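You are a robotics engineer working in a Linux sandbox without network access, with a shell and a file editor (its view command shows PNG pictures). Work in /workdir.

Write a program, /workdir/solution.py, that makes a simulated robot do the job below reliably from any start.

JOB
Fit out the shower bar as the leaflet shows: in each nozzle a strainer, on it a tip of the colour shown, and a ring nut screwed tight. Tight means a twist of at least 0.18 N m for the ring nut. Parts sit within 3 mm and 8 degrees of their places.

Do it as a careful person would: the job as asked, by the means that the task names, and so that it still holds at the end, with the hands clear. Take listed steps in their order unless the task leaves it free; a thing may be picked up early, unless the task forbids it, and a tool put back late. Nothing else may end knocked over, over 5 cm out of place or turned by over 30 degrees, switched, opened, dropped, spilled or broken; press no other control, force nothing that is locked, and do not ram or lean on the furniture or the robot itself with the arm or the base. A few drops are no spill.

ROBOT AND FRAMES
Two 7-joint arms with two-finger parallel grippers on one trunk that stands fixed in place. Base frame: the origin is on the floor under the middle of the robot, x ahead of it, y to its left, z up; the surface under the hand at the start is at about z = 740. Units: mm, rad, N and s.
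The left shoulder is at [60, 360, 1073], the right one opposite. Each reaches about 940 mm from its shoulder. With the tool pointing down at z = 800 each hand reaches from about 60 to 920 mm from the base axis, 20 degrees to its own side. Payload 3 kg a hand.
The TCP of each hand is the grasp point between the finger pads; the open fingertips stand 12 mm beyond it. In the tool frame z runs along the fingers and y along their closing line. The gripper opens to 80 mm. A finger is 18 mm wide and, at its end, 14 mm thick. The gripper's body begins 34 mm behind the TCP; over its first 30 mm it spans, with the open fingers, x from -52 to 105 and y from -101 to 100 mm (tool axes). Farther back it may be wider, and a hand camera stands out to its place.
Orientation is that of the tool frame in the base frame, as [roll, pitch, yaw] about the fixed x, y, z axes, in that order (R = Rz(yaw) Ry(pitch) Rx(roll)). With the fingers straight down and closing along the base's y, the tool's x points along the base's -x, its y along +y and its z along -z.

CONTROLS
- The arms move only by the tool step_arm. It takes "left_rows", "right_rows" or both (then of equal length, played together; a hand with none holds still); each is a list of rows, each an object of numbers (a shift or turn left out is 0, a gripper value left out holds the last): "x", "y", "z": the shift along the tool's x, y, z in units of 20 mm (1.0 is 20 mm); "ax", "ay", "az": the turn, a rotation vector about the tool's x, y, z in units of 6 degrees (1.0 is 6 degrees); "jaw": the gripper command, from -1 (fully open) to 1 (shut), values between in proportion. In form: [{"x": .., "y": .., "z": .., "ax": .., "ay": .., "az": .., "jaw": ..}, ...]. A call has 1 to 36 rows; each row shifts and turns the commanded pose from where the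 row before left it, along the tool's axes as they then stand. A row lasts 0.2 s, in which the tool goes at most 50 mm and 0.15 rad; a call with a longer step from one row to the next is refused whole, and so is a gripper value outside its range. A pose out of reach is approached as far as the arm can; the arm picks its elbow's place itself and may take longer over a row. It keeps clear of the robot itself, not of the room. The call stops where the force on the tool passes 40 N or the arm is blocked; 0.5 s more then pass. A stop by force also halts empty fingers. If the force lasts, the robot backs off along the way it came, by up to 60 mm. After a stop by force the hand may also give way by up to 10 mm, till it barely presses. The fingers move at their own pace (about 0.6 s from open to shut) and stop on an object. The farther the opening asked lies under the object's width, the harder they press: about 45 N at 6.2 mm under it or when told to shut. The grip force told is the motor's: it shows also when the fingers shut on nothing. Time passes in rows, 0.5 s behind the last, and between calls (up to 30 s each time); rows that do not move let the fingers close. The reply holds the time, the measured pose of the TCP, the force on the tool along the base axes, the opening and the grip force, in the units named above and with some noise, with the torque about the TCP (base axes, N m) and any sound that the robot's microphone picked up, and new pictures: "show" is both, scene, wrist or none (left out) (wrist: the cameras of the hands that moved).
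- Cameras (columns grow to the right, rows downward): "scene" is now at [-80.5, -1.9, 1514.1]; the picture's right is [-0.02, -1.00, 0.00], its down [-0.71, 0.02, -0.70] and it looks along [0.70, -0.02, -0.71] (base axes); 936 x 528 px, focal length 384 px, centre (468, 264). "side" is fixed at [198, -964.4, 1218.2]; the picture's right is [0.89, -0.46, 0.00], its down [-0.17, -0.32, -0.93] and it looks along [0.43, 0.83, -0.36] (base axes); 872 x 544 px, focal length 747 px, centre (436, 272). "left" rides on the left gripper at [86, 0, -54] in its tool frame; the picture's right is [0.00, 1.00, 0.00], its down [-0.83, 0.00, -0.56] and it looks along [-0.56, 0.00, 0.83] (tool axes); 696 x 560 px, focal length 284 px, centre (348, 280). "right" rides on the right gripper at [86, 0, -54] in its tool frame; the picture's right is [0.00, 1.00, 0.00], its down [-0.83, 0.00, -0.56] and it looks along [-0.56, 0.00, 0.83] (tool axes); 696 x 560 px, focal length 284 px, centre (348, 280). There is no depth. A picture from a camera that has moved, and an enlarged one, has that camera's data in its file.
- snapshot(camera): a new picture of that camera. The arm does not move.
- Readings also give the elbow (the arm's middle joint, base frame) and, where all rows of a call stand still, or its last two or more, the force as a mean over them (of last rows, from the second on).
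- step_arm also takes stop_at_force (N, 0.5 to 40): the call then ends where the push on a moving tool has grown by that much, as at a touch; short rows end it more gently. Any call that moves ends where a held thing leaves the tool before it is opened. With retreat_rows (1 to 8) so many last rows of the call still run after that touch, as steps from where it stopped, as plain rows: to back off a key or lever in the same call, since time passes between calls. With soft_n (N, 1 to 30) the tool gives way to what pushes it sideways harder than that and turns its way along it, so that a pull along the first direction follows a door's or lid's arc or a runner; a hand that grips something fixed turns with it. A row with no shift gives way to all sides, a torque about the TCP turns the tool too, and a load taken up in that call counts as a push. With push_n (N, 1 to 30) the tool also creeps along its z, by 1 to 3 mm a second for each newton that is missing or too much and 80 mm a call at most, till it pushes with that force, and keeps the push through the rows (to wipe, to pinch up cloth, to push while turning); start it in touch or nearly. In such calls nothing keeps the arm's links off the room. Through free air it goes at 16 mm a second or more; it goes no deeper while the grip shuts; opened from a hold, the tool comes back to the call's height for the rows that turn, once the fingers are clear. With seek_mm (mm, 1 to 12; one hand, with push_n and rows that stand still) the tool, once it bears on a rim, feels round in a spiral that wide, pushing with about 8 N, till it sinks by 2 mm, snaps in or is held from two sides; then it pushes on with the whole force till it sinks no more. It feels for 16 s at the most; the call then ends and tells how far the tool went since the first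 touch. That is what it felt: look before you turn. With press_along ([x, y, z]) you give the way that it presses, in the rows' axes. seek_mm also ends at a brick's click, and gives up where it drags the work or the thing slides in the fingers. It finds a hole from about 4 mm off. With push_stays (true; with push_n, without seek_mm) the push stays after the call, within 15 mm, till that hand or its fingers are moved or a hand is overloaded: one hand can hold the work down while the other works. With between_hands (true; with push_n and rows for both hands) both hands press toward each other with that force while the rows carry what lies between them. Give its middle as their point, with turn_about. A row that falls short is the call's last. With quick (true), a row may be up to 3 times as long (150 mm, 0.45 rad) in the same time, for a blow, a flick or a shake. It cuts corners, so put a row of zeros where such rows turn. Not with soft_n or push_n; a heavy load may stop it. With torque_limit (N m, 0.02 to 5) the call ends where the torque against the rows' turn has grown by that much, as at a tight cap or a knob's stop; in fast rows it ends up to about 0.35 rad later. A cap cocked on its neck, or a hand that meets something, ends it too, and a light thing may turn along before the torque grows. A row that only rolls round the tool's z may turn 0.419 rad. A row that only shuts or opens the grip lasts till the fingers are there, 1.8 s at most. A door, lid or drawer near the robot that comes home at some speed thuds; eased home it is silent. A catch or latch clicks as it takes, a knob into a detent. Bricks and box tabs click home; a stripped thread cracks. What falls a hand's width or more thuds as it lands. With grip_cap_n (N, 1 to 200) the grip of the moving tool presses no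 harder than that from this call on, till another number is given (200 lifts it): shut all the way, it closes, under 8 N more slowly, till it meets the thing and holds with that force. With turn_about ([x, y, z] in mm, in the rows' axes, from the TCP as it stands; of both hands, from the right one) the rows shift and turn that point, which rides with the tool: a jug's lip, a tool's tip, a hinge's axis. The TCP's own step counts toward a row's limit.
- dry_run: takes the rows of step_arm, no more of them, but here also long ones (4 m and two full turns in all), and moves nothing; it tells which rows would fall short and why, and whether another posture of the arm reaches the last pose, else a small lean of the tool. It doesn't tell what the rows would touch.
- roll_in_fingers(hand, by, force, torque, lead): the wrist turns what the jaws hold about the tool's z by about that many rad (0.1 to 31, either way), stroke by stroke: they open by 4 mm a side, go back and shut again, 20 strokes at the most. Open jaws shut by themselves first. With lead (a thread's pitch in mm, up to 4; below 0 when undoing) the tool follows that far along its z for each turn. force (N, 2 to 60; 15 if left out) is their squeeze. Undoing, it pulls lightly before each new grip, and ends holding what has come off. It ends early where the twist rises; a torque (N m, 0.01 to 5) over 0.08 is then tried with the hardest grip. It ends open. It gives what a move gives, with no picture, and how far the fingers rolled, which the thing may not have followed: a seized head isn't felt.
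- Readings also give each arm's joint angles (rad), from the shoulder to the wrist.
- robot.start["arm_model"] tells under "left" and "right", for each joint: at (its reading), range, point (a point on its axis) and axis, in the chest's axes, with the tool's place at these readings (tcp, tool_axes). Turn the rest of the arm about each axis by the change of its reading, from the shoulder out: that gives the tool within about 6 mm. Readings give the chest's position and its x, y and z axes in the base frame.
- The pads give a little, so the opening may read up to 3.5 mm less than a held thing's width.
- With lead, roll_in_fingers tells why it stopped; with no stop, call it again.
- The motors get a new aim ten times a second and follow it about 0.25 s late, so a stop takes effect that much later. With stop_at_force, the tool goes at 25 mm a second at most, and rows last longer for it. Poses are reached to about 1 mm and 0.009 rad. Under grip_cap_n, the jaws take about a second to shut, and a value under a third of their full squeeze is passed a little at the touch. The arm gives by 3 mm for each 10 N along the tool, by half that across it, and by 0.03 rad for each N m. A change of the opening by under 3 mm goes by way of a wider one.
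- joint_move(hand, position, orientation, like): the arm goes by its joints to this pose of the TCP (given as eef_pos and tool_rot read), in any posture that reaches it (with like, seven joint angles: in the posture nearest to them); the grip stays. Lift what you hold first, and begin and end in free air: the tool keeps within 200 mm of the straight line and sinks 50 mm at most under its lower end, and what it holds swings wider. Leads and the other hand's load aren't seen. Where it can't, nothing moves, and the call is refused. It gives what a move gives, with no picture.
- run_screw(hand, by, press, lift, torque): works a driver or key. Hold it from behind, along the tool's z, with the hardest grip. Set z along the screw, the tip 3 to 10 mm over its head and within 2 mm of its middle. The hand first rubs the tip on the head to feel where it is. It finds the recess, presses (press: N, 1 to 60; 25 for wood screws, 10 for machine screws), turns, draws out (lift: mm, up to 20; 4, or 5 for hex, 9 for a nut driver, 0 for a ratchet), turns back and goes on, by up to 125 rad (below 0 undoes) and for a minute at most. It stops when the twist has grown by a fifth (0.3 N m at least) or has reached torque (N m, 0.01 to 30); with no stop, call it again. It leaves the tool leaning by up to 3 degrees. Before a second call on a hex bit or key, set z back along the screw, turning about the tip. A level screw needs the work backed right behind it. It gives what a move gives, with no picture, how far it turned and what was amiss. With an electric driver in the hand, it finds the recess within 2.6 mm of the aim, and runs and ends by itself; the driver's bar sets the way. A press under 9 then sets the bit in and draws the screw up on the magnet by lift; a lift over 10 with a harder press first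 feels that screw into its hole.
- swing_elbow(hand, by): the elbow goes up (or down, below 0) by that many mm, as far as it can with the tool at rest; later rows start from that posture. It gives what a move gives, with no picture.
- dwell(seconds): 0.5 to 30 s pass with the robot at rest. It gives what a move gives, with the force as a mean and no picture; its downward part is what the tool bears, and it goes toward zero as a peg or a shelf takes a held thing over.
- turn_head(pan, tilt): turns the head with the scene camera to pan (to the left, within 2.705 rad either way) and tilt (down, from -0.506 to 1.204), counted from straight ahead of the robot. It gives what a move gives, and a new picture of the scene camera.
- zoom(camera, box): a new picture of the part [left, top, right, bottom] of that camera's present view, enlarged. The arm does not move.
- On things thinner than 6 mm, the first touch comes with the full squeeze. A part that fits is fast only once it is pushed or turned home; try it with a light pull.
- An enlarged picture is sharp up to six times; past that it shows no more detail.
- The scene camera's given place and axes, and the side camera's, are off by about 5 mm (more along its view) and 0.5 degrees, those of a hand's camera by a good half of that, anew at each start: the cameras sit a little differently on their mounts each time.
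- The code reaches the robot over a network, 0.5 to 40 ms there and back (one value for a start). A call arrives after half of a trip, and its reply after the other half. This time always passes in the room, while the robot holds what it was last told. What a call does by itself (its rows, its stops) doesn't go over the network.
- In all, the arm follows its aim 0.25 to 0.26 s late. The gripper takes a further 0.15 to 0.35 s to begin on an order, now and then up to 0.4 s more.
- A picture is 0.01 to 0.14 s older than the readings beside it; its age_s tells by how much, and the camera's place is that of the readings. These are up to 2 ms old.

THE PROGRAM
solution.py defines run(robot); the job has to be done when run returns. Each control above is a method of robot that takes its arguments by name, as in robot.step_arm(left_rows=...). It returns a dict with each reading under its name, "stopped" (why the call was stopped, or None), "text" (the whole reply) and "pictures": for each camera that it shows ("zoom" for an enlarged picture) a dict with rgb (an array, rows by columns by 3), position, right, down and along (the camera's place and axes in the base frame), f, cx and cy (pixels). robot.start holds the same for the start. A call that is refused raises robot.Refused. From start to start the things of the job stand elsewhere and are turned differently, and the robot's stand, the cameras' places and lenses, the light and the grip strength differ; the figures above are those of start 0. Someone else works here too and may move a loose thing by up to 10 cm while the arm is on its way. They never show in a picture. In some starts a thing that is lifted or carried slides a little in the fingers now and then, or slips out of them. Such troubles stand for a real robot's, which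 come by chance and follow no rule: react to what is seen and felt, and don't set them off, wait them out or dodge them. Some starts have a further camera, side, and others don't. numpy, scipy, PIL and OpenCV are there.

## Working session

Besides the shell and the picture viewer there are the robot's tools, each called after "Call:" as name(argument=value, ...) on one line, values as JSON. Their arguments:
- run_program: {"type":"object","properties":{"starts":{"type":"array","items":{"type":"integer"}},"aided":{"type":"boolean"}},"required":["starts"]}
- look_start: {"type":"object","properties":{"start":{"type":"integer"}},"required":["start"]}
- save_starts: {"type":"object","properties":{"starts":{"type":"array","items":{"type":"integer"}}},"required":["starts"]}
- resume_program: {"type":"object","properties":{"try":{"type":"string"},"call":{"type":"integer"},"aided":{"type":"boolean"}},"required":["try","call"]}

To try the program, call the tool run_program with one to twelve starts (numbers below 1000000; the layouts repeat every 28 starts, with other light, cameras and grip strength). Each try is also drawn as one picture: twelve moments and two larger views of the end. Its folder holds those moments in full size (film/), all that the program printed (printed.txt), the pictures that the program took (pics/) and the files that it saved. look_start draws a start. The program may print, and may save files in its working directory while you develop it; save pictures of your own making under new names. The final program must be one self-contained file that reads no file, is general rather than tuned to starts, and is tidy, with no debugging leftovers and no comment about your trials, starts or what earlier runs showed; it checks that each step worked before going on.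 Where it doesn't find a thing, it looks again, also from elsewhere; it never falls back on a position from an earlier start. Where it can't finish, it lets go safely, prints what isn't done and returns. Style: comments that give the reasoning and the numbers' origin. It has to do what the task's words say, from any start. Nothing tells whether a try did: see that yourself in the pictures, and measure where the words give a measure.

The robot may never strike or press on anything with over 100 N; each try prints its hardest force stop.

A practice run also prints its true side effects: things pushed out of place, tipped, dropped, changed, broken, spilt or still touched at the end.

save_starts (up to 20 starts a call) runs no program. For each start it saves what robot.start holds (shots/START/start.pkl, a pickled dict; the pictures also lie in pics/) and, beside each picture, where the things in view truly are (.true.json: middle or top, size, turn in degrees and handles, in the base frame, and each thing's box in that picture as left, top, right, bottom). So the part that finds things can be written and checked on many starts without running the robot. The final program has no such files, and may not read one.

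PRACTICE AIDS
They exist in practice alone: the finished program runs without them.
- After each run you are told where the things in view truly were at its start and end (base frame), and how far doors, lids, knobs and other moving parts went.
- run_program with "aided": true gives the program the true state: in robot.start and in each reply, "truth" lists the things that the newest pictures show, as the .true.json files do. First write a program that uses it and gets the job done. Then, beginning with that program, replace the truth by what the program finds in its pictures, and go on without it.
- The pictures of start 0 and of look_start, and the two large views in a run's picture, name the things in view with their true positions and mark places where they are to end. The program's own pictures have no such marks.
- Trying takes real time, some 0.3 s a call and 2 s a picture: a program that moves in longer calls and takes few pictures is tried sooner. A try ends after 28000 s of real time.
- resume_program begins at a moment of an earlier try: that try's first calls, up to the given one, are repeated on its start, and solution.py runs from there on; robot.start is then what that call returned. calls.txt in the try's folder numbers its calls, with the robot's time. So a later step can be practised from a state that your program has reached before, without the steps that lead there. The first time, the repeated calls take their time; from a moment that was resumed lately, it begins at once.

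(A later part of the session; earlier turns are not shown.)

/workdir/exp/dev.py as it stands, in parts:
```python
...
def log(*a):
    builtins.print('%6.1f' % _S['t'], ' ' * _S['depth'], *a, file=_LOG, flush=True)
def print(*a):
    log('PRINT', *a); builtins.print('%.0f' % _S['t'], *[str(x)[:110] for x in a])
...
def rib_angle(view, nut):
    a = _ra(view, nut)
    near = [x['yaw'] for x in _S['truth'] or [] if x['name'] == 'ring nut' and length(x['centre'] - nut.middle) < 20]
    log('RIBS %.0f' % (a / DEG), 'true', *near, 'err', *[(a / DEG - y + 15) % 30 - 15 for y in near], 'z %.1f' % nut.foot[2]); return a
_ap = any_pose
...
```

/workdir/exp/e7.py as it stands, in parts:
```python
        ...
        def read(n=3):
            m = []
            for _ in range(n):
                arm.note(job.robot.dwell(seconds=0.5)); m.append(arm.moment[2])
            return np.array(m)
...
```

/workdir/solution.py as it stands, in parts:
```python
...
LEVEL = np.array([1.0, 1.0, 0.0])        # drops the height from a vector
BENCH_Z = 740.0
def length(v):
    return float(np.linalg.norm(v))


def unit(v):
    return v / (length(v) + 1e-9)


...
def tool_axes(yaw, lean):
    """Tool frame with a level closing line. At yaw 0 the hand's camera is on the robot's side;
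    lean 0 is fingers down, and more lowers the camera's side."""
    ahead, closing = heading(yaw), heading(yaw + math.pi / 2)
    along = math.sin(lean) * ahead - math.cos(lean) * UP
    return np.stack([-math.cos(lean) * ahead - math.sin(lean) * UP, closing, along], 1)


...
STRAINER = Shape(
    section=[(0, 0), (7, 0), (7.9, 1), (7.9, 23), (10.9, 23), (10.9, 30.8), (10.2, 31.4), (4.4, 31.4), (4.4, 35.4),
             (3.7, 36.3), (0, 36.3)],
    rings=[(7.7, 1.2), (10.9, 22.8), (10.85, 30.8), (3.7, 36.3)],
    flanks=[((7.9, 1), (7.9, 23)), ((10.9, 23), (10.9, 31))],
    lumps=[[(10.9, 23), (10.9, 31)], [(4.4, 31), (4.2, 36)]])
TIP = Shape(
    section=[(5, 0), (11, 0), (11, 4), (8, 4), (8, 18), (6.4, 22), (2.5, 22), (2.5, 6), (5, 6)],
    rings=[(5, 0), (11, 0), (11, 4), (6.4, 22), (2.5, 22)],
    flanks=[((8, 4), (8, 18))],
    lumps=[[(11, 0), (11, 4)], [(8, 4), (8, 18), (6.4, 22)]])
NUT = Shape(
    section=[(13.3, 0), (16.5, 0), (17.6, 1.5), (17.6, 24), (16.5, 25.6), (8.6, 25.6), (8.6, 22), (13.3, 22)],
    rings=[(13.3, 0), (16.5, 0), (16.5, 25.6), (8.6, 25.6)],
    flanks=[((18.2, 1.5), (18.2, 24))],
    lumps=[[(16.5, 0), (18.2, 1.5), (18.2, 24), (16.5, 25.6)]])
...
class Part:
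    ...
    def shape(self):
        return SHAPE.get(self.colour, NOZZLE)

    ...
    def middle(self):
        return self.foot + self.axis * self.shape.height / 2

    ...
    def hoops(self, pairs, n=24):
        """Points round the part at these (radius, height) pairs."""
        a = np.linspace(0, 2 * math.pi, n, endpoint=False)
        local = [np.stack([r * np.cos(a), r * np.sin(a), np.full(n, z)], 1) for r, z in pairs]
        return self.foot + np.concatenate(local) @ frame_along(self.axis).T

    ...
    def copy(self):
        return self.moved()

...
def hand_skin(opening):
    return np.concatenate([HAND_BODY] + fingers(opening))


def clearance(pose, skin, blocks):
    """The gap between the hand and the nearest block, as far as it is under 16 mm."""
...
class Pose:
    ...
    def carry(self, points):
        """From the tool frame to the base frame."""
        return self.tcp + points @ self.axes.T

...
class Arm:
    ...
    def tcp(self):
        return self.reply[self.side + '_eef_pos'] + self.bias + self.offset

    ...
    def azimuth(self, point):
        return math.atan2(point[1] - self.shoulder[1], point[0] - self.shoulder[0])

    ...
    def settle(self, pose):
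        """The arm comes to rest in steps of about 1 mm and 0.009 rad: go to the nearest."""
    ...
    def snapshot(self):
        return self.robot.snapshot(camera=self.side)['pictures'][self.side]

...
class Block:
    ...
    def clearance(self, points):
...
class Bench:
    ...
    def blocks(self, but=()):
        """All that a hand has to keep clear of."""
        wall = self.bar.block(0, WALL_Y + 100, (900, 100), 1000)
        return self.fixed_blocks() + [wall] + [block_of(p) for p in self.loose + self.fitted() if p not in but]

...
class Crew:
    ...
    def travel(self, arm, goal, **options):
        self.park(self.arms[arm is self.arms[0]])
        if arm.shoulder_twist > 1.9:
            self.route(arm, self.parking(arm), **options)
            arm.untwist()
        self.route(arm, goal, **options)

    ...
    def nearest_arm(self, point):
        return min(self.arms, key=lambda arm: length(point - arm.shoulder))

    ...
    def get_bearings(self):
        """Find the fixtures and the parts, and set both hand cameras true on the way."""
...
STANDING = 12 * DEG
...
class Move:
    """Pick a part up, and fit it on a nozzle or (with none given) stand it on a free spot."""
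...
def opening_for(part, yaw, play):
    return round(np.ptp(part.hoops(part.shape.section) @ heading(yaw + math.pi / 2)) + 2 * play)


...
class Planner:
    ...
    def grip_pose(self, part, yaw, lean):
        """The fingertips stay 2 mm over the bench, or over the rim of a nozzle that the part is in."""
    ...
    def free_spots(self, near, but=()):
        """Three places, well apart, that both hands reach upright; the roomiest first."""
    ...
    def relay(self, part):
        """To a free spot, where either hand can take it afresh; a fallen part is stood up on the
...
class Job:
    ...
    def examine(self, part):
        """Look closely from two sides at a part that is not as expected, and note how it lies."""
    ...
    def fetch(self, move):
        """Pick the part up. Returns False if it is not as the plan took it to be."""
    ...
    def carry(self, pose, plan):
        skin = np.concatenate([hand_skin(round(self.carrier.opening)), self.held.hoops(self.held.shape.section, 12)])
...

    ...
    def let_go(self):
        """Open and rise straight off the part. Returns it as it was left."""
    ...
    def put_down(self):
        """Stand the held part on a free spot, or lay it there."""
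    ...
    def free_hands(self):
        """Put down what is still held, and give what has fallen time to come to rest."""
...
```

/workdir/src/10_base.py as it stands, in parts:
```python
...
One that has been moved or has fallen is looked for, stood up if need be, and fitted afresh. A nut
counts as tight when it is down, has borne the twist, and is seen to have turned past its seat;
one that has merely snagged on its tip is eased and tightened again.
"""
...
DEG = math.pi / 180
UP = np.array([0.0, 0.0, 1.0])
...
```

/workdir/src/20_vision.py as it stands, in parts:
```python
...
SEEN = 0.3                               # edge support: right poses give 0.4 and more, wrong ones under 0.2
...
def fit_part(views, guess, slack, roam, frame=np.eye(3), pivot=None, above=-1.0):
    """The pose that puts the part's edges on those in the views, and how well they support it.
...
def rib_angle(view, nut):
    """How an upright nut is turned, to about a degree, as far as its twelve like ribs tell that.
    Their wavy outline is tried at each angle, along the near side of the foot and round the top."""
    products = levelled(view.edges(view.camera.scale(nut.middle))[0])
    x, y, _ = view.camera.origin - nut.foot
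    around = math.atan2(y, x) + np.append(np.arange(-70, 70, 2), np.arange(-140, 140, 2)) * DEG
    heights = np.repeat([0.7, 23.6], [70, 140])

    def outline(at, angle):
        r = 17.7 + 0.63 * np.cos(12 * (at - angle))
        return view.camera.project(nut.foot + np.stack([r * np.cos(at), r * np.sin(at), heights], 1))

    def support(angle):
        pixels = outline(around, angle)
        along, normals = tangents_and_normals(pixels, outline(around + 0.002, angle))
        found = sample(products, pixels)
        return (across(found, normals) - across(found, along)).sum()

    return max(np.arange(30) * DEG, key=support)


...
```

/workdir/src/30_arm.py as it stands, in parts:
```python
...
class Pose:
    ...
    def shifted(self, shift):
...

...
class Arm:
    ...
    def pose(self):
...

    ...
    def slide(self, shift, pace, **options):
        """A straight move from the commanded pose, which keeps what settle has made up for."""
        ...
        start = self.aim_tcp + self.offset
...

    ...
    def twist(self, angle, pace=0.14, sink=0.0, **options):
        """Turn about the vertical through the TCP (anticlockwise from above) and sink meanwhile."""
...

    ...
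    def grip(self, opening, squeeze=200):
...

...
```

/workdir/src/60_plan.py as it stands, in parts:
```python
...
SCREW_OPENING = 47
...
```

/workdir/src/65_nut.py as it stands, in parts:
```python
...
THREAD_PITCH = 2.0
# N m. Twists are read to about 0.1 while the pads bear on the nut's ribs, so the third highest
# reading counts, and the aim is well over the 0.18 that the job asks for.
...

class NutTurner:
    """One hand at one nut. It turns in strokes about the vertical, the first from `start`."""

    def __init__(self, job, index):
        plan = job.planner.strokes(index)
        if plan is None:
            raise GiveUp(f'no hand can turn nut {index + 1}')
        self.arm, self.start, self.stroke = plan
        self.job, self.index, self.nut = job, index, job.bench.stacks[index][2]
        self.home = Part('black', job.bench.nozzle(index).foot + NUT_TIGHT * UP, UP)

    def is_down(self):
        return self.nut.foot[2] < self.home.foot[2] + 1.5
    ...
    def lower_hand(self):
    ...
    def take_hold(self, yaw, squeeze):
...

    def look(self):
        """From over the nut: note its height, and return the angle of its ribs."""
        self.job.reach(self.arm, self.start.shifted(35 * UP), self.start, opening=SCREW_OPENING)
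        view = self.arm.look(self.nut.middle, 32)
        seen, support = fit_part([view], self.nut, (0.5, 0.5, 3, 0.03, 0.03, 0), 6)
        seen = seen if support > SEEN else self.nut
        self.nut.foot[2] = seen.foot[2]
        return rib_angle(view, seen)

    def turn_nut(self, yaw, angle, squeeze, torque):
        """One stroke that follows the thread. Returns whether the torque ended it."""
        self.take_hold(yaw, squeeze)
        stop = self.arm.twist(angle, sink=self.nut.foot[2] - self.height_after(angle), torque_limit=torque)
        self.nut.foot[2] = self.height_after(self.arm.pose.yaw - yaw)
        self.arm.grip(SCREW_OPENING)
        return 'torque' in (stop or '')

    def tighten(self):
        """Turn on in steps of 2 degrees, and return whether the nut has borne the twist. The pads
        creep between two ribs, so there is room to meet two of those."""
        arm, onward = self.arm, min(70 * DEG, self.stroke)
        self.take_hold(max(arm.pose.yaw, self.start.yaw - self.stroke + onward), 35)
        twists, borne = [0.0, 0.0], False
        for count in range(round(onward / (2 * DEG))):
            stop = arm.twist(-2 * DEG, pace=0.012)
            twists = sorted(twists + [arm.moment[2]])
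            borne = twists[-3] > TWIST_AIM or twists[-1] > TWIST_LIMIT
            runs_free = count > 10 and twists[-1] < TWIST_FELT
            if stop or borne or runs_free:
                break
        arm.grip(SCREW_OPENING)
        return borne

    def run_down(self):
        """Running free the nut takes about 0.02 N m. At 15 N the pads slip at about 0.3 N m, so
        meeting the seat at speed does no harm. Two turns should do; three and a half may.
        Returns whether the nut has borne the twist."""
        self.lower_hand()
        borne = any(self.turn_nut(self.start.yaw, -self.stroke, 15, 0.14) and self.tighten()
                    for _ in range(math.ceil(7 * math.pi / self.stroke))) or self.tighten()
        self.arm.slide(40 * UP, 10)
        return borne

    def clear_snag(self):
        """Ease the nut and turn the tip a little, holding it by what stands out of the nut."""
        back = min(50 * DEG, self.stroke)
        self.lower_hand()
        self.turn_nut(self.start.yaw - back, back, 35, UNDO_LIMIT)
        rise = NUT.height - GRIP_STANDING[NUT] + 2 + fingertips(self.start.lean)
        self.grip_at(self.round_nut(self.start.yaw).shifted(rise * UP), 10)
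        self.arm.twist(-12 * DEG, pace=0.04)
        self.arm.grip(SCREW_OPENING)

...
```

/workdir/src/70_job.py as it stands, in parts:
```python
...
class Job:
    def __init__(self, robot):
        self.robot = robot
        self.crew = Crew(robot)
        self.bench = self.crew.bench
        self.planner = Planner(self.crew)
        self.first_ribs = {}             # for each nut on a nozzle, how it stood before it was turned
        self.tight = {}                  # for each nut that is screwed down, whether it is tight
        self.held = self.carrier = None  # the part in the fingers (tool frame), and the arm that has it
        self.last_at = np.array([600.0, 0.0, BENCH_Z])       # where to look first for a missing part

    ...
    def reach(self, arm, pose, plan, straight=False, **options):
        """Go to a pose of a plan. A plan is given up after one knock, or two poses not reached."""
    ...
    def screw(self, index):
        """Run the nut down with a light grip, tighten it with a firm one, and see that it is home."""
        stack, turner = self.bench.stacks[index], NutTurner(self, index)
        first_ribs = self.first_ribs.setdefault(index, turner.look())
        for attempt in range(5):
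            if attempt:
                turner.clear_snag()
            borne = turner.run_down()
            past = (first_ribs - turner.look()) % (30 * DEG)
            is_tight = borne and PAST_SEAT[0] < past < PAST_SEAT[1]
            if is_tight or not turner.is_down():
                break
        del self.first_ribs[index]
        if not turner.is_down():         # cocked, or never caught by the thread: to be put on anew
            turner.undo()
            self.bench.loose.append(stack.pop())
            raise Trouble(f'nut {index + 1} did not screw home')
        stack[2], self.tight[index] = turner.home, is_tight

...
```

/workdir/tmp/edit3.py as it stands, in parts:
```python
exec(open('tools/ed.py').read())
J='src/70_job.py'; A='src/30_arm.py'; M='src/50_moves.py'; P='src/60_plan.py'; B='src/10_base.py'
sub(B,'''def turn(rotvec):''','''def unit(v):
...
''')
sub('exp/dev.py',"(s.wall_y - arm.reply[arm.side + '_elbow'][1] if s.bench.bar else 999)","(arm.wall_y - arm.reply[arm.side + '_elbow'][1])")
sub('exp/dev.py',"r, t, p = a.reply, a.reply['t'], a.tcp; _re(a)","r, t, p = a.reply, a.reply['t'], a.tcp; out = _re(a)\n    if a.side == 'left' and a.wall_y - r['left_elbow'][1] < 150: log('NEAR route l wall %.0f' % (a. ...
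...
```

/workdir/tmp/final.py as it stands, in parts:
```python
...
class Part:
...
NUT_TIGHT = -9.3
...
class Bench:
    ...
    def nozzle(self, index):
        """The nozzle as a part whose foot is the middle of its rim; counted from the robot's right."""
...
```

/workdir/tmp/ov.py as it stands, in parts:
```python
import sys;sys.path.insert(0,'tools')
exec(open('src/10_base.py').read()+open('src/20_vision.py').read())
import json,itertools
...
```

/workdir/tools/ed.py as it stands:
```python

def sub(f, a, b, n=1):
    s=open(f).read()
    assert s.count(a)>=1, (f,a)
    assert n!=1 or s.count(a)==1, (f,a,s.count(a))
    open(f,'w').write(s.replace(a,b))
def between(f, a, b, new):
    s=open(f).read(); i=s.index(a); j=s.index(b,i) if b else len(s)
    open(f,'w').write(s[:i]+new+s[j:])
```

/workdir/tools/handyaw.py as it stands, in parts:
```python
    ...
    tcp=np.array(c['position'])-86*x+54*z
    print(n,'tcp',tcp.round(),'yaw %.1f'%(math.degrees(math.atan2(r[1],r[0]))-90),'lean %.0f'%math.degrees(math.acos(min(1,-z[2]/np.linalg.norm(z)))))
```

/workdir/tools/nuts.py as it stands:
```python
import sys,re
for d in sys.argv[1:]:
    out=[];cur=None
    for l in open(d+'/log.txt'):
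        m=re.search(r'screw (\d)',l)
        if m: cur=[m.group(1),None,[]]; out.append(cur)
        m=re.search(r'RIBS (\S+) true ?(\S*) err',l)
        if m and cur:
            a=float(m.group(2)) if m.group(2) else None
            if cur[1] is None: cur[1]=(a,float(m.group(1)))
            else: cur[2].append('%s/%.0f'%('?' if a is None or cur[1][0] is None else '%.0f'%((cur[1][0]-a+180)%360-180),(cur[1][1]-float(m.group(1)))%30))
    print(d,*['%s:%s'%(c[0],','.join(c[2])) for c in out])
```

```bash
cd /workdir && python3 tools/nuts.py runs/029_* runs/026_* runs/020_*; grep -h -B3 -A3 "TWISTS" runs/029_start*/log.txt runs/026_start*/log.txt | grep -E "TWISTS" | awk '{print}' | cut -c1-330 | grep -E ":0\.[6-9]|:1\.|:-0\.[3-9]" | head -30
```

```text
runs/029_start13 2:0/0,21/21 0:20/22 4:18/18 3:19/19 1:23/25
runs/029_start30 0:17/18 2:19/21 1:19/19 4:16/17 3:18/17
runs/029_start32 1:19/18 2:21/21 0:21/22 4:23/22 3:-1/28,19/19
runs/029_start35 1:17/16 3:17/17 4:17/18 0:17/17 2:18/17
runs/029_start40 0:17/17 1:21/21 2:19/19 4:19/19 3:0/0,22/22
runs/029_start62 4:20/20 2:20/20 0:20/21 1:21/21 3:20/20
runs/029_start65 0:0/0,20/19 2:18/19 4:20/22 3:19/20 1:19/19
runs/029_start69 0:19/18 1:18/17 4:18/19 3:21/21 2:19/20
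runs/026_start1 3:21/22 2:19/19 0:19/19 1:0/0,19/19 4:0/29,20/24
runs/026_start10 0:18/19 1:20/18 4:19/20 3:18/18 2:18/19
runs/026_start30 0:21/21 2:20/21 4:18/19 3:18/16
runs/026_start35
runs/026_start39 0:15/15 2:17/18 1:18/18 4:17/17 3:17/18
runs/026_start40 0:20/20 1:25/26 2:20/21 4:23/23 3:0/0,0/0,0/0,21/21
runs/026_start62 0:18/18 1:19/20 4:1/0,1/0,1/0,1/0 2:17/18 3:1/1,1/1,1/1,1/1
runs/026_start69 0:0/0,0/0,0/1,0/0 3:20/20 4:19/19 1:20/18 2:16/15
runs/020_start1 1: 3:
runs/020_start28 1: 3:
runs/020_start29 1: 3:
runs/020_start57 1: 3:
 821.8   TWISTS g 35.8 68:0.25 66:0.24 64:0.24 62:0.26 60:0.38 60:0.78
1176.3   TWISTS g 36.2 116:0.10 114:0.11 112:0.21 110:0.29 108:0.12 106:0.14 105:0.31 103:0.58 101:0.34 100:0.67
1408.5   TWISTS g 36.4 -111:0.25 -113:0.25 -114:0.64 -114:0.58 -114:0.57
1466.8   TWISTS g 32.6 -118:0.10 -120:0.12 -122:0.09 -124:0.13 -126:0.24 -127:0.26 -128:0.24 -128:0.24 -128:0.20 -128:0.11 -129:0.32 -131:0.21 -133:0.44 -134:0.68
1592.0   TWISTS g 36.5 -150:0.43 -150:0.62 -150:0.64
1056.8   TWISTS g 28.7 6:0.11 4:0.22 2:0.20 1:0.30 -1:0.28 -3:0.39 -5:0.32 -6:0.42 -8:0.61
 843.0   TWISTS g 34.8 -47:0.28 -48:0.23 -51:0.27 -51:0.75
1412.2   TWISTS g 34.7 -24:0.22 -26:0.27 -28:0.26 -30:0.45 -31:0.54 -33:0.62
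1020.9   TWISTS g 34.6 123:0.03 122:0.22 120:0.21 118:0.23 116:0.23 113:0.05 112:0.05 109:0.07 107:0.14 105:0.13 104:0.18 101:0.09 100:0.31 98:0.32 96:0.25 94:0.53 92:0.29 90:0.22 89:0.52 87:0.75
1366.4   TWISTS g 36.2 -75:0.06 -77:0.09 -79:0.09 -81:0.08 -83:0.07 -84:0.12 -86:0.13 -88:0.16 -89:0.04 -90:0.13 -90:0.11 -91:0.23 -93:0.18 -95:0.27 -96:0.25 -98:0.59 -100:0.53 -101:0.28 -103:0.73
1575.6   TWISTS g 36.1 127:0.03 125:0.03 123:0.23 121:0.29 119:0.23 119:0.86
1599.1   TWISTS g 36.7 127:0.02 125:0.01 123:0.06 121:0.23 120:0.29 119:0.98
1638.2   TWISTS g 36.1 127:0.02 125:0.05 123:0.06 121:0.08 119:0.03 117:0.11 115:0.08 113:0.08 111:0.06 109:0.16 107:0.18 105:0.32 103:0.19 102:0.44 100:0.51 98:0.69
 895.5   TWISTS g 27.2 -143:-0.02 -145:0.04 -147:-0.03 -149:0.13 -150:0.27 -152:0.26 -154:0.24 -156:0.24 -157:0.22 -157:0.20 -157:0.13 -157:0.46 -157:0.69
 946.6   TWISTS g 28.0 -155:0.25 -157:0.26 -157:0.61 -157:0.66
 982.3   TWISTS g 29.4 -149:0.01 -151:0.04 -153:0.06 -154:0.21 -156:0.20 -157:0.50 -157:0.52 -157:0.41 -157:0.39 -157:0.34 -157:0.34 -157:0.25 -157:0.27 -157:0.25 -157:0.15 -157:0.36 -157:0.68
1315.9   TWISTS g 29.1 131:0.03 128:0.01 126:0.05 124:0.01 123:0.07 121:0.28 119:0.24 118:0.71
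1351.7   TWISTS g 26.4 126:-0.01 124:-0.03 122:0.04 121:0.27 119:0.23 118:0.31 118:0.32 118:0.21 118:0.27 118:0.18 118:0.17 118:0.56 118:0.66
1384.7   TWISTS g 29.3 126:0.03 124:0.04 122:0.03 121:0.26 118:0.26 118:0.31 118:0.31 118:0.22 118:0.20 118:0.15 118:0.11 118:0.56 118:0.66
1417.8   TWISTS g 29.1 126:0.00 124:0.04 122:0.02 120:0.05 119:0.26 118:0.38 118:0.31 118:0.23 118:0.22 118:0.16 118:0.19 118:0.57 118:0.68
 815.5   TWISTS g 31.9 -73:0.05 -75:0.04 -77:0.05 -80:0.04 -81:0.06 -83:0.25 -85:0.25 -87:0.23 -89:0.39 -89:0.83
 847.0   TWISTS g 32.1 -80:0.03 -82:0.02 -84:0.05 -85:0.25 -85:0.09 -85:0.11 -86:0.25 -88:0.22 -89:0.42 -89:0.69
 875.5   TWISTS g 31.8 -80:-0.01 -82:0.06 -84:0.00 -86:0.10 -86:0.21 -86:0.07 -86:0.05 -87:0.13 -89:0.50 -89:0.72
 904.0   TWISTS g 32.1 -81:0.01 -83:0.03 -84:0.01 -87:0.05 -88:0.23 -89:0.22 -89:0.18 -89:0.08 -89:0.46 -89:0.74
```

```bash
cd /workdir && cp -r src tmp/src_bak9 && python3 - <<'EOF'
exec(open('tools/ed.py').read())
f='src/65_nut.py'
between(f,'# N m. Twists are read','class NutTurner','''# N m. From its seat on, a nut's twist grows by about 0.02 a degree. One that has merely snagged on
# the tip's flange drags at about 0.25 and then stops dead. So a nut counts as tight once it is seen
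# to turn on under more than that, which is also well over the 0.18 that the job asks for.
TWIST_FELT, TWIST_AIM, TWIST_LIMIT, UNDO_LIMIT = 0.15, 0.3, 0.7, 1.0
TURNED_ON = 3 * DEG                      # the ribs are read to about a degree


''')
sub(f,'''        self.home = Part('black', job.bench.nozzle(index).foot + NUT_TIGHT * UP, UP)
''','''        self.home = Part('black', job.bench.nozzle(index).foot + NUT_TIGHT * UP, UP)
        self.is_tight = False
''')
between(f,'    def look(self):','    def turn_nut','''    def look(self):
        """Note the nut's height, and return the angle of its ribs."""
        view = self.arm.look(self.nut.middle, 32)
        seen, support = fit_part([view], self.nut, (0.5, 0.5, 3, 0.03, 0.03, 0), 6)
        seen = seen if support > SEEN else self.nut
        self.nut.foot[2] = seen.foot[2]
        return rib_angle(view, seen)

    def look_from_above(self):
        self.job.reach(self.arm, self.start.shifted(35 * UP), self.start, opening=SCREW_OPENING)
        self.look()

''')
between(f,'    def tighten(self):','    def clear_snag','''    def tighten(self):
        """Turn on in steps of 2 degrees till the nut is tight or stuck; returns False if it is neither.
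        The pads creep between two ribs, so there is room to meet two of those."""
        arm, onward = self.arm, min(70 * DEG, self.stroke)
        self.take_hold(max(arm.pose.yaw, self.start.yaw - self.stroke + onward), 35)
        highest, ribs = 0.0, []          # how the ribs stood at each high reading
        for count in range(round(onward / (2 * DEG))):
            stop = arm.twist(-2 * DEG, pace=0.012)
            highest = max(highest, arm.moment[2])
            if arm.moment[2] > TWIST_AIM:
                ribs.append(self.look())
                # Counted from the second, as a single high reading may be noise.
                self.is_tight = len(ribs) > 2 and TURNED_ON <= (ribs[1] - ribs[-1]) % (30 * DEG) < 20 * DEG
            runs_free = count > 10 and highest < TWIST_FELT
            if stop or self.is_tight or highest > TWIST_LIMIT or runs_free:
                break
        arm.grip(SCREW_OPENING)
        return len(ribs) > 2 or highest > TWIST_LIMIT

    def run_down(self):
        """Running free the nut takes about 0.02 N m. At 15 N the pads slip at about 0.3 N m, so
        meeting the seat at speed does no harm. Two turns should do; three and a half may."""
        self.lower_hand()
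        for _ in range(math.ceil(7 * math.pi / self.stroke)):
            if self.turn_nut(self.start.yaw, -self.stroke, 15, 0.14) and self.tighten():
                break
        else:
            self.tighten()
        self.arm.slide(40 * UP, 10)

''')
f='src/70_job.py'
sub(f,'''        self.first_ribs = {}             # for each nut on a nozzle, how it stood before it was turned
''','')
between(f,'        first_ribs = self.first_ribs','        if not turner.is_down():         # cocked','''        turner.look_from_above()
        for attempt in range(8):
            if attempt:
                turner.clear_snag()
            turner.run_down()
            turner.look_from_above()
            if turner.is_tight or not turner.is_down():
                break
''')
sub(f,'turner.home, is_tight','turner.home, turner.is_tight')
f='src/10_base.py'
sub(f,'''counts as tight when it is down, has borne the twist, and is seen to have turned past its seat;
one that has merely snagged on its tip is eased and tightened again.''','''counts as tight when it is down and is seen to have turned on under a twist well over the one asked
for; one that has merely snagged on its tip is eased and tightened again.''')
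f='src/20_vision.py'
sub(f,'max(np.arange(30) * DEG, key=support)','max(np.arange(0, 30, 0.25) * DEG, key=support)')
f='exp/dev.py'
sub(f,"""    log('RIBS %.0f' % (a / DEG), 'true', *near, 'err', *[(a / DEG - y + 15) % 30 - 15 for y in near], 'z %.1f' % nut.foot[2]); return a""",
"""    if _S.get('tw'): _S['tw'][-1] += '(%.2f)' % (a / DEG)
    else: log('RIBS %.0f' % (a / DEG), 'true', *near, 'err', *[(a / DEG - y + 15) % 30 - 15 for y in near], 'z %.1f' % nut.foot[2])
    return a""")
EOF
cat tools/lib.py; cat tmp/lay.py; cat tmp/t10.py; ls exp
```

```text
import glob, json, pickle, sys, os
os.chdir('/workdir')
for f in sorted(glob.glob('src/*.py')):
    exec(compile(open(f).read(), f, 'exec'))
np.set_printoptions(precision=2, suppress=True, linewidth=170)
def load_pic(path):
    c = json.load(open(path[:-4] + '.json')); c['rgb'] = cv2.imread(path)[..., ::-1].copy(); return c
def cam_of(p):
    return Camera(np.array(p['position'], float), np.stack([p['right'], p['down'], p['along']], 1), float(p['f']), np.array([p['cx'], p['cy']], float))
def draw(view, parts, above=-1.0, img=None, col=(255, 0, 255), gain=1.0):
    img = np.clip(view.rgb[..., ::-1] * gain, 0, 255).astype(np.uint8).copy() if img is None else img
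    for part in parts:
        m = find_marks(view, part, 0.3, 0, above)
        for uv in view.camera.project(m.points):
            cv2.circle(img, tuple(np.round((uv - .5) * 8).astype(int).tolist()), 9, col, -1, cv2.LINE_AA, 3)
    return img
sys.path.insert(0, 'tools')
from mont import mont
def view_of(d):
    v = View(cv2.imdecode(d['png'], 1), Camera(*d['cam']), d['wood'])
    v.hidden = np.unpackbits(d['hidden'])[:v.hidden.size].reshape(v.hidden.shape) > 0
    return v
def groups(starts, tag, run='009'):
    out = []
    for s in starts:
        last = None
        for d in pickle.load(open(f'runs/{run}_start{s}/data.pkl', 'rb'))['data']:
            if d['tag'] == tag:
                if last != d['id'] or len(out[-1]) == 3: out.append([])
                out[-1].append(d); d['start'] = s
            last = d['id'] if d['tag'] == tag else None
    return out
exec(open('/workdir/tools/lib.py').read())
class R: pass
def setup(s):
    r=R();r.start=pickle.load(open(f'/workdir/shots/{s}/start.pkl','rb'))
    j=Job(r);c=j.crew
    for a in c.arms: a.wood=wood_tint(a.view(r.start['pictures'][a.side],80))
    views=[a.view(r.start['pictures'][a.side],80) for a in c.arms]
    b=c.bench;b.find_bar(views);b.find_leaflet_and_holder(views)
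    b.bar=Fixture(np.array([b.holder.centre[0]//50*50+120,round((b.bar.centre[1]-30)/50)*50+30,740.]),0.)
    for a in c.arms: a.wall_y=b.bar.centre[1]+WALL_Y
    T={}
    for cam in('scene','left','right','side'):
        if os.path.exists(f'/workdir/shots/{s}/pics/000_{cam}.true.json'):
            for t_ in json.load(open(f'/workdir/shots/{s}/pics/000_{cam}.true.json'))['things']:T[(t_['name'],*t_['centre'])]=t_
    tips=['red','red','yellow','yellow','blue']
    for t_ in T.values():
        col={'nozzle strainer':'green','ring nut':'black'}.get(t_['name']) or (tips.pop(0) if t_['name']=='nozzle tip' else None)
        if col: b.loose.append(Part(col,at_height(t_['centre'],740),UP))
    return j,T
if __name__=='__main__':
    import matplotlib
# offline: fallen parts (also upside down) near a filled bar -> relays needed
exec(open('/workdir/tmp/lay.py').read().split("if __name__")[0])
import time
def _p(p): return 'None' if p is None else 'y%.0f l%.0f' % (p.yaw / DEG, p.lean / DEG)
rng=np.random.default_rng(int(sys.argv[2]))
j,T=setup(int(sys.argv[1])); b=j.bench
b.loose=[p for p in b.loose if p.colour=='black'][:2]
for i in range(5):
    for c in ('green','red')+(('black',) if i!=1 else ()): b.stacks[i].append(Part(c,b.nozzle(i).foot+SEAT[SHAPE[c]]*UP,UP))
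for k in range(int(sys.argv[3])):
    col,t=[('black',180),('black',90),('red',102),('green',80),('black',0)][k%5]; t*=DEG
    while True:
        at=b.bar.point(rng.uniform(-150,100),rng.uniform(-330,330)); a=rng.uniform(0,6.28)
        p=Part(col,at_height(at,760),math.sin(t)*heading(a)+math.cos(t)*UP)
        pts=p.hoops(p.shape.section); p.foot[2]+=740-pts[:,2].min()
        if min(bl.clearance(p.hoops(p.shape.section)) for bl in b.blocks())>0: break
    out=[];t0=time.time();p0=p
    for n in range(5):
        b.loose.append(p); m=j.planner.relay(p); b.loose.remove(p)
        if not m.arm: out.append('NONE');break
        held=in_hand(p,m.pick.tcp,m.pick.axes);put=j.planner.set_down(m.arm,held,m.pick,j.planner.free_spots(p.foot),b.blocks())[1]
        p=held_at(held,put.tcp,put.axes); drop=p.hoops(p.shape.section)[:,2].min()-740
        out.append('%s[%s>%s t%.0f d%.1f c%.0f]'%(m.arm.side[0],_p(m.pick),_p(put),p.tilt/DEG,drop,m.cost))
        if p.tilt<RIGHTS_ITSELF[p.shape]+5*DEG: break
        tt=(180 if p.tilt>150*DEG else {'black':90,'red':102,'green':80}[col])*DEG
        p=Part(col,p.foot.copy(),math.sin(tt)*unit(p.axis*LEVEL+1e-6)+math.cos(tt)*UP); p.foot[2]+=740-p.hoops(p.shape.section)[:,2].min()
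    print(col,'t%.0f'%(t/DEG),(p0.middle-b.bar.centre)[:2].round(),'%.0f'%(a/DEG),*out,'%.0fs'%(time.time()-t0),flush=True)
dev.py
drop.py
e1.py
e2.py
e3.py
e4.py
e5.py
e6.py
e7.py
e8.py
r1.py
r2.py
r3.py
r4.py
r5.py
r6.py
torq.py
x.py
```

```bash
cd /workdir && cat > exp/rake1.py <<'EOF'


def run(robot):
    job = Job(robot); crew, bench = job.crew, job.bench
    crew.get_bearings()
    def truth(arm, part):
        r = robot.snapshot(camera=arm.side)
        name = {STRAINER: 'nozzle strainer', TIP: 'nozzle tip', NUT: 'ring nut'}[part.shape]
        x = min([t for t in r['truth'] if t['name'] == name], key=lambda t: length(t['centre'] - part.middle))
        return np.array(x['centre']), x['tilt'], x['yaw']
    def drag(arm, part, way, lean=0.0, press=1.5):
        job.examine(part)
        pts = part.hoops(part.shape.section, 72)
        yaw = arm.azimuth(part.foot)
        axes = tool_axes(yaw, lean)
        if part.tilt < STANDING: crest = part.foot + part.shape.height * UP
        else: crest = pts[pts[:, 2] > pts[:, 2].max() - 0.3].mean(0)
        pose = Pose(crest - axes @ [8.0 * np.sign(lean), 0, 12], yaw, lean)
        crew.travel(arm, pose.shifted(30 * UP), opening=0)
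        before = truth(arm, part)
        arm.settle(pose.shifted(30 * UP))
        arm.slide(-25 * UP, 5, stop_at_force=4)
        fs = []
        for k in range(10):
            arm.slide(-1 * UP, 1); fs.append('%.1f:%.1f' % (arm.tcp[2] - pose.tcp[2], arm.force[2]))
            if arm.force[2] > 3: break
        f0 = arm.force
        ff = []
        for k in range(3):
            stop = arm.slide(way * 10, 2, stop_at_force=12); ff.append(arm.force)
        arm.slide(30 * UP, 5)
        robot.dwell(seconds=1.5)
        after = truth(arm, part)
        print(part.colour, 't%.0f' % (part.tilt / DEG), 'axis', part.axis, 'way', way, 'lean %.0f' % (lean / DEG), 'moved', after[0] - before[0], 'tilt', before[1], after[1], fs[-4:], *ff)
        part.foot = part.foot + after[0] - before[0]; part.doubt = 5
    for colour in ('red', 'black', 'green'):
        parts = [p for p in bench.loose if p.colour == colour]
        part = max(parts, key=lambda p: min(b.clearance(p.middle[None]) for b in bench.blocks([p])))
        # bring it to a free spot
        move = job.planner.relay(part)
        if not job.fetch(move): job.fetch(job.planner.relay(part))
        job.put_down(); part = bench.loose[-1]
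        arm = crew.nearest_arm(part.foot)
        drag(arm, part, np.array([-1.0, 0, 0]))
        drag(arm, part, np.array([1.0, 0, 0]), -14 * DEG)
        # lay it down
        job.examine(part)
        yaw = arm.azimuth(part.foot)
        pick = job.planner.grip_pose(part, yaw, 25 * DEG)
        move = Move(0, arm, part, pick, opening_for(part, yaw, 7))
        if not job.fetch(move): print('no fetch'); continue
        put = Pose(pick.tcp.copy(), yaw, -45 * DEG)
        put.tcp[2] = max(BENCH_Z - (job.held.hoops(part.shape.section) @ put.axes[2]).min(), BENCH_Z + 2 - (hand_skin(56) @ put.axes[2]).min())
        job.carry(put.shifted(25 * UP), put)
        arm.slide(-25 * UP, 2, stop_at_force=4)
        part = job.let_go(); part.doubt = 5; bench.loose.append(part)
        robot.dwell(seconds=3)
        job.examine(part)
        for k in range(3):
            along = unit(part.axis * LEVEL)
            drag(arm, part, [along, -along, unit(along + np.cross(UP, along))][k])
        job.examine(part)
        for _ in range(3):
            if part.tilt > STANDING and job.fetch(job.planner.relay(part)):
                job.put_down(); part = bench.loose[-1]; job.examine(part)
EOF
cat src/*.py exp/dev.py exp/rake1.py > solution.py
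```

```text
(no output)
```

Call:
run_program(starts=[1,30], aided=true)

```text
start 1: the program ran to its end; ended at 377 s after 313 calls; force stops 0; side effects: none; picture: runs/039_start1/film.png
truly, at the start (base frame, mm): nozzle strainer middle [718.0, 113.0, 758.0], turned -118.0 degrees; nozzle tip middle [628.0, -276.0, 751.0], turned -133.0 degrees; nozzle strainer middle [607.0, -137.0, 758.0], turned 107.0 degrees; nozzle tip middle [559.0, -74.0, 751.0], turned -8.0 degrees; nozzle strainer middle [646.0, -69.0, 758.0], turned -49.0 degrees; nozzle tip middle [681.0, -159.0, 751.0], turned 88.0 degrees; nozzle strainer middle [787.0, 129.0, 758.0], turned 69.0 degrees; nozzle tip middle [645.0, -576.0, 751.0], turned -178.0 degrees; nozzle strainer middle [706.0, -25.0, 758.0], turned 113.0 degrees; nozzle tip middle [716.0, -393.0, 751.0], turned 121.0 degrees; ring nut middle [601.0, -476.0, 753.0], turned 9.0 degrees; ring nut middle [692.0, -258.0, 753.0], turned 96.0 degrees; ring nut middle [664.0, -470.0, 753.0], turned 56.0 degrees; ring nut middle [508.0, -376.0, 753.0], turned 30.0 degrees; ring nut middle [801.0, -388.0, 753.0], turned 165.0 degrees; strainer holder middle [660.0, 115.0, 747.0], turned -90.0 degrees
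truly, at the end (base frame, mm): nozzle strainer middle [718.0, 113.0, 758.0], turned -118.0 degrees; nozzle tip middle [628.0, -276.0, 751.0], turned -133.0 degrees; nozzle strainer middle [607.0, -137.0, 758.0], turned 107.0 degrees; nozzle tip middle [559.0, -74.0, 751.0], turned -8.0 degrees; nozzle strainer middle [550.0, -120.0, 750.0], turned 10.0 degrees; nozzle tip middle [681.0, -159.0, 751.0], turned 88.0 degrees; nozzle strainer middle [787.0, 129.0, 758.0], turned 69.0 degrees; nozzle tip middle [645.0, -576.0, 751.0], turned -178.0 degrees; nozzle strainer middle [706.0, -25.0, 758.0], turned 113.0 degrees; nozzle tip middle [430.0, -121.0, 751.0], turned 121.0 degrees; ring nut middle [601.0, -476.0, 753.0], turned 9.0 degrees; ring nut middle [518.0, 57.0, 753.0], turned 95.0 degrees; ring nut middle [664.0, -470.0, 753.0], turned 56.0 degrees; ring nut middle [508.0, -376.0, 753.0], turned 30.0 degrees; ring nut middle [801.0, -388.0, 753.0], turned 165.0 degrees; strainer holder middle [660.0, 115.0, 747.0], turned -90.0 degrees
116 red t0 axis [-0. -0.  1.] way [-1.  0.  0.] lean 0 moved [-30.   0.   0.] tilt 0 0 ['0.4:-0.2', '0.3:2.4', '0.3:2.3', '0.3:5.0'] [2.  0.  6.9] [2.5 0.  6.8] [2.2 0.7 6.7]
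147 red t0 axis [-0. -0.  1.] way [1. 0. 0.] lean -14 moved [30.  0.  0.] tilt 0 0 ['0.7:0.3', '0.2:2.1', '0.2:2.0', '0.2:5.8'] [-2.7  0.3  8.7] [-0.6 -0.7  6.4] [-0.6 -0.4  6.4]
164 no fetch
226 black t1 axis [0.   0.01 1.  ] way [-1.  0.  0.] lean 0 moved [-24.  -1.   0.] tilt 0 0 ['1.8:0.0', '1.8:0.2', '1.1:0.6', '1.1:4.3'] [1.  0.2 4.9] [0.5 1.  5.9] [ 1.7 -0.2  6.7]
256 black t0 axis [0.   0.01 1.  ] way [1. 0. 0.] lean -14 moved [21. -1.  0.] tilt 0 0 ['1.7:0.1', '0.9:0.6', '0.8:1.7', '0.7:5.1'] [-2.   0.   5.3] [-1.   0.   2.5] [-1.9 -0.6  6.5]
275 no fetch
330 green t1 axis [ 0.01 -0.    1.  ] way [-1.  0.  0.] lean 0 moved [16. 64. -8.] tilt 0 81 ['0.6:0.8', '0.1:1.1', '0.1:2.4', '0.1:5.6'] [-0.5  0.9  7.4] [-2.   0.6  5.5] [0.4 0.1 0.8]
360 green t79 axis [-0.51  0.84  0.18] way [1. 0. 0.] lean -14 moved [13. -4.  0.] tilt 81 82 ['1.4:-0.3', '0.3:-0.1', '0.1:1.8', '0.0:3.9'] [-1.7  1.4  3.2] [-0.3  0.2  3.7] [ 0.7 -0.1  0.1]
377 no fetch

start 30: the program crashed; ended at 180 s after 160 calls; force stops 0; side effects: none; picture: runs/039_start30/film.png
truly, at the start (base frame, mm): nozzle strainer middle [776.0, 202.0, 758.0], turned -45.0 degrees; nozzle tip middle [540.0, 180.0, 751.0], turned -32.0 degrees; nozzle strainer middle [722.0, 168.0, 758.0], turned 45.0 degrees; nozzle tip middle [565.0, -136.0, 751.0], turned 68.0 degrees; nozzle strainer middle [623.0, 321.0, 758.0], turned 172.0 degrees; nozzle tip middle [663.0, -349.0, 751.0], turned -44.0 degrees; nozzle strainer middle [680.0, -163.0, 758.0], turned -14.0 degrees; nozzle tip middle [617.0, -67.0, 751.0], turned -114.0 degrees; nozzle strainer middle [628.0, 29.0, 758.0], turned -176.0 degrees; nozzle tip middle [747.0, -147.0, 751.0], turned 2.0 degrees; ring nut middle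 [714.0, -45.0, 753.0], turned 93.0 degrees; ring nut middle [776.0, -345.0, 753.0], turned 164.0 degrees; ring nut middle [577.0, -6.0, 753.0], turned 12.0 degrees; ring nut middle [715.0, -434.0, 753.0], turned 161.0 degrees; ring nut middle [612.0, -209.0, 753.0], turned -108.0 degrees; strainer holder middle [660.0, 165.0, 747.0], turned -90.0 degrees
truly, at the end (base frame, mm): nozzle strainer middle [776.0, 202.0, 758.0], turned -45.0 degrees; nozzle tip middle [519.0, 150.0, 751.0], turned -32.0 degrees; nozzle strainer middle [722.0, 168.0, 758.0], turned 45.0 degrees; nozzle tip middle [565.0, -136.0, 751.0], turned 68.0 degrees; nozzle strainer middle [623.0, 321.0, 758.0], turned 172.0 degrees; nozzle tip middle [663.0, -349.0, 751.0], turned -44.0 degrees; nozzle strainer middle [680.0, -163.0, 758.0], turned -14.0 degrees; nozzle tip middle [617.0, -67.0, 751.0], turned -114.0 degrees; nozzle strainer middle [628.0, 29.0, 758.0], turned -176.0 degrees; nozzle tip middle [747.0, -147.0, 751.0], turned 2.0 degrees; ring nut middle [714.0, -45.0, 753.0], turned 93.0 degrees; ring nut middle [776.0, -345.0, 753.0], turned 164.0 degrees; ring nut middle [577.0, -6.0, 753.0], turned 12.0 degrees; ring nut middle [496.0, -311.0, 753.0], turned 160.0 degrees; ring nut middle [612.0, -209.0, 753.0], turned -108.0 degrees; strainer holder middle [660.0, 165.0, 747.0], turned -90.0 degrees
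110 red t0 axis [-0. -0.  1.] way [-1.  0.  0.] lean 0 moved [-31.   0.   0.] tilt 0 0 ['1.7:-0.4', '0.9:0.1', '0.5:2.2', '0.4:3.1'] [1.1 0.2 5.6] [ 1.3 -0.7  5. ] [1.4 0.  4.9]
142 red t0 axis [-0.  0.  1.] way [1. 0. 0.] lean -14 moved [29.  1.  0.] tilt 0 0 ['1.7:-0.1', '1.1:0.6', '1.1:2.6', '1.0:7.3'] [-0.4 -0.7  4.8] [-1.2  0.4  8.2] [-2.5 -0.5  9. ]
160 no fetch
Traceback (most recent call last):
  File "solution.py", line 2174, in run
    job.put_down(); part = bench.loose[-1]
    ~~~~~~~~~~~~^^
  File "solution.py", line 2014, in g
    try: return f(self, *a, **k)
                ~^^^^^^^^^^^^^^^
  File "solution.py", line 1868, in put_down
    self.carry(put.shifted(25 * UP), put)
    ~~~~~~~~~~^^^^^^^^^^^^^^^^^^^^^^^^^^^
  File "solution.py", line 1837, in carry
    self.reach(self.carrier, pose, plan, skin=skin)
    ~~~~~~~~~~^^^^^^^^^^^^^^^^^^^^^^^^^^^^^^^^^^^^^
  File "solution.py", line 1829, in reach
    self.crew.check(arm, pose, arm.follow([pose], 25)) if straight else self.crew.travel(arm, pose, **options)
                                                                        ~~~~~~~~~~~~~~~~^^^^^^^^^^^^^^^^^^^^^^
  File "solution.py", line 1049, in travel
    self.route(arm, goal, **options)
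    ~~~~~~~~~~^^^^^^^^^^^^^^^^^^^^^^
  File "solution.py", line 2046, in _route2
    try: return _route(s, arm, goal, **k)
                ~~~~~~^^^^^^^^^^^^^^^^^^^
  File "solution.py", line 1091, in route
    self.check(arm, goal, stop)
    ~~~~~~~~~~^^^^^^^^^^^^^^^^^
  File "solution.py", line 1098, in check
    raise Trouble(stop)
<run_path>.Trouble: stopped in row 14 (right hand): the held thing left the tool; the commanded pose is now the measured one
```

```bash
cd /workdir && sed -n '/^ *14[6-9]\./,/^ *17[0-9]\./p' runs/039_start1/log.txt | cut -c1-220 | head -40
```

```text
 146.8  PRINT red t0 axis [-0. -0.  1.] way [1. 0. 0.] lean -14 moved [30.  0.  0.] tilt 0 0 ['0.7:0.3', '0.2:2.1', '0.2:2.0', '0.2:5.8'] [-2.7  0.3  8.7] [-0.6 -0.7  6.4] [-0.6 -0.4  6.4]
 146.8  examine red [ 429.4 -120.3  740.2] t0.1
 152.9   route r [ 429.4 -120.3  851.2] y-12 l-7 err [0.6 0.1 0.2] q [ 0.7  0.2 -0.1  2.5  0.2  0.6  0.6] elb 10 wall 854
 157.8   route r [ 429.4 -120.3  851.2] y78 l-7 err [1.3 0.8 0.2] q [ 0.6  0.2 -0.   2.5 -0.1  0.6 -0.6] elb -3 wall 857
 157.8   #40 examine red [ 429.8 -120.6  739.2] t0.2 d [ 0.37 -0.34 -0.94] s 0.64 truth [ 0.1 -0.4  0.8] t0
 157.8   #41 any_pose red [ 429.8 -120.6  739.2] t0.2 d [-0.06 -0.   -0.3 ] s 0.64 truth [ 0.1 -0.4  0.8] t0
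 157.8   #42 any_pose red [ 430.2 -120.7  755. ] t176.1 d [ 0.46  0.   -6.56] s 0.18 truth [ 0.3 -0.8  7. ] t0
 157.8   #43 any_pose red [ 420.5 -118.7  742.2] t78.9 d [-1.3  -0.06  1.5 ] s 0.16 truth [-1.1 -0.4  6.7] t0
 157.8   #44 any_pose red [ 441.9 -123.5  752.1] t107.3 d [-1.14 -0.62  8.04] s 0.14 truth [-1.7  0.   2.1] t0
 157.8   #45 any_pose red [ 421.  -128.1  745. ] t71.8 d [-2.9  -1.27  4.45] s 0.19 truth [ 1.8 -0.5  2.5] t0
 157.8   #46 any_pose red [ 436.1 -113.1  750.7] t107.8 d [-1.84 -1.27  2.15] s 0.22 truth [ 1.2 -0.3  3.7] t0
 157.8   #47 any_pose red [ 429.2 -125.3  749. ] t125.7 d [ 0.23 -0.06 -0.96] s 0.24 truth [-0.9 -4.5  8.4] t0
 157.8   #48 any_pose red [ 434.1 -110.9  733.6] t51.7 d [ 1.76 -2.92 -3.11] s 0.13 truth [-1.7 -1.8 10.5] t0
 157.8   #49 any_pose red [ 433.6 -122.4  741. ] t43.6 d [ 0.38 -0.49  0.44] s 0.20 truth [ 3.3 -1.7  2. ] t0
 157.8   #50 any_pose red [ 419.8 -117.1  760.7] t140.9 d [ 0.47 -0.38  3.79] s 0.10 truth [ 3.9 -0.9 -1.1] t0
 157.8   #51 any_pose red [ 439.4 -116.6  748.1] t101.0 d [-2.27  3.38  4.29] s 0.18 truth [ 1.4 -3.4  5. ] t0
 157.8   #52 any_pose red [ 417.8 -120.3  746.4] t83.3 d [-2.23  0.36  6.79] s 0.15 truth [ 1.3 -0.5  3.3] t0
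 157.8   #53 any_pose red [ 439.4 -114.3  747.9] t111.8 d [-0.09  0.24  2.66] s 0.21 truth [-1.  -0.9  7.2] t0
 157.8   #54 any_pose red [ 422.7 -126.1  739.6] t67.2 d [ 0.12 -0.77  3.54] s 0.19 truth [-1.  -0.8  7.1] t0
 157.8   #55 any_pose red [ 429.3 -108.9  741.9] t81.4 d [-0.95  1.61  2.86] s 0.14 truth [ 0.2 -1.3  7.4] t0
 157.8   #56 any_pose red [ 430.8 -130.7  744.3] t100.0 d [0.39 1.43 1.52] s 0.13 truth [-0.5 -1.1  8.6] t0
 157.8   #57 any_pose red [ 424.4 -113.9  738.7] t82.3 d [-0.41 -0.3  -0.5 ] s 0.14 truth [-3.1 -0.4 10.8] t0
 157.8   #58 any_pose red [ 441.2 -125.   743.1] t98.7 d [-1.14  1.62  0.85] s 0.14 truth [-2.4 -2.4  9.6] t0
 157.8   any_pose red [ 429.8 -120.6  739.2] t0.2 [ 0. -0.  1.] s 0.64
 157.8  fetch Move(0.0 right red [ 429.8 -120.6  739.2] t0.2 pick [ 429.9 -120.6  759.2] y33 l25 op 36 put None noz None)
 163.7   route r [ 429.9 -120.6  866.7] y33 l25 err [ 0.8  0.3 -0.1] q [-0.1  0.2  0.9  2.7  0.9 -0.3 -0.8] elb -23 wall 876
 163.7  PRINT no fetch
 163.7  fetch Move(7.7 right black [ 691.4 -254.7  740. ] t0.0 pick [ 691.4 -254.7  762. ] y15 l0 op 49 put None noz None)
 167.5   route r [ 691.4 -254.7  864. ] y15 l0 err [-1.1  0.6  0.1] q [ 0.6  0.6 -0.5  1.9  0.4  0.8 -0.3] elb 68 wall 822
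 169.2   #59 fetch black [ 691.2 -257.   740. ] t0.1 d [-0.17 -2.27  0.01] s 0.54 truth [ 0.8 -1.   0.2] t0
 169.2   #60 fetch black [ 691.2 -257.   765.6] t179.9 d [-0.   -0.   -0.01] s 0.32 truth [ 0.8 -1.   0.2] t0
 176.7   play 1 {'grip_cap_n': 20} [ 690.8 -256.8  761.8] y15 l0 err [ 0.6 -0.8 -0.2] w 36.0 g 18.6 F [0.2 0.2 0.2] M [-0.01  0.    0.  ] 
```

```bash
cd /workdir && python3 - <<'EOF'
exec(open('tools/ed.py').read())
f='exp/rake1.py'
between(f,"    for colour in ('red', 'black', 'green'):",None,'''    def one(colour):
        parts = [p for p in bench.loose if p.colour == colour]
        part = max(parts, key=lambda p: min(b.clearance(p.middle[None]) for b in bench.blocks([p])))
        move = job.planner.relay(part)
        if not job.fetch(move): return
        arm = move.arm
        spot = job.planner.free_spots(np.array([600., 0, 740]))[0]
        yaw = arm.azimuth(spot)
        put = Pose(spot.copy(), yaw, move.pick.lean - 56 * DEG)
        put.tcp[2] = max(BENCH_Z - (job.held.hoops(part.shape.section) @ put.axes[2]).min(), BENCH_Z + 2 - (hand_skin(56) @ put.axes[2]).min())
        job.carry(put.shifted(25 * UP), put)
        arm.slide(-25 * UP, 2, stop_at_force=4)
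        part = job.let_go(); part.doubt = 5; bench.loose.append(part)
        robot.dwell(seconds=3)
        job.examine(part)
        for k in range(5):
            along = unit(part.axis * LEVEL); side = np.cross(UP, along)
            drag(crew.nearest_arm(part.foot), part, [along, -along, unit(along + side), -unit(along + side), side][k])
        job.examine(part)
    for colour in ('red', 'black', 'green'):
        try: one(colour)
        except Trouble as t:
            print(t); job.free_hands()
''')
sub(f,"yaw = arm.azimuth(part.foot)\n        axes","yaw = arm.azimuth(part.foot)\n        axes")
EOF
cat src/*.py exp/dev.py exp/rake1.py > solution.py
```

```text
(no output)
```

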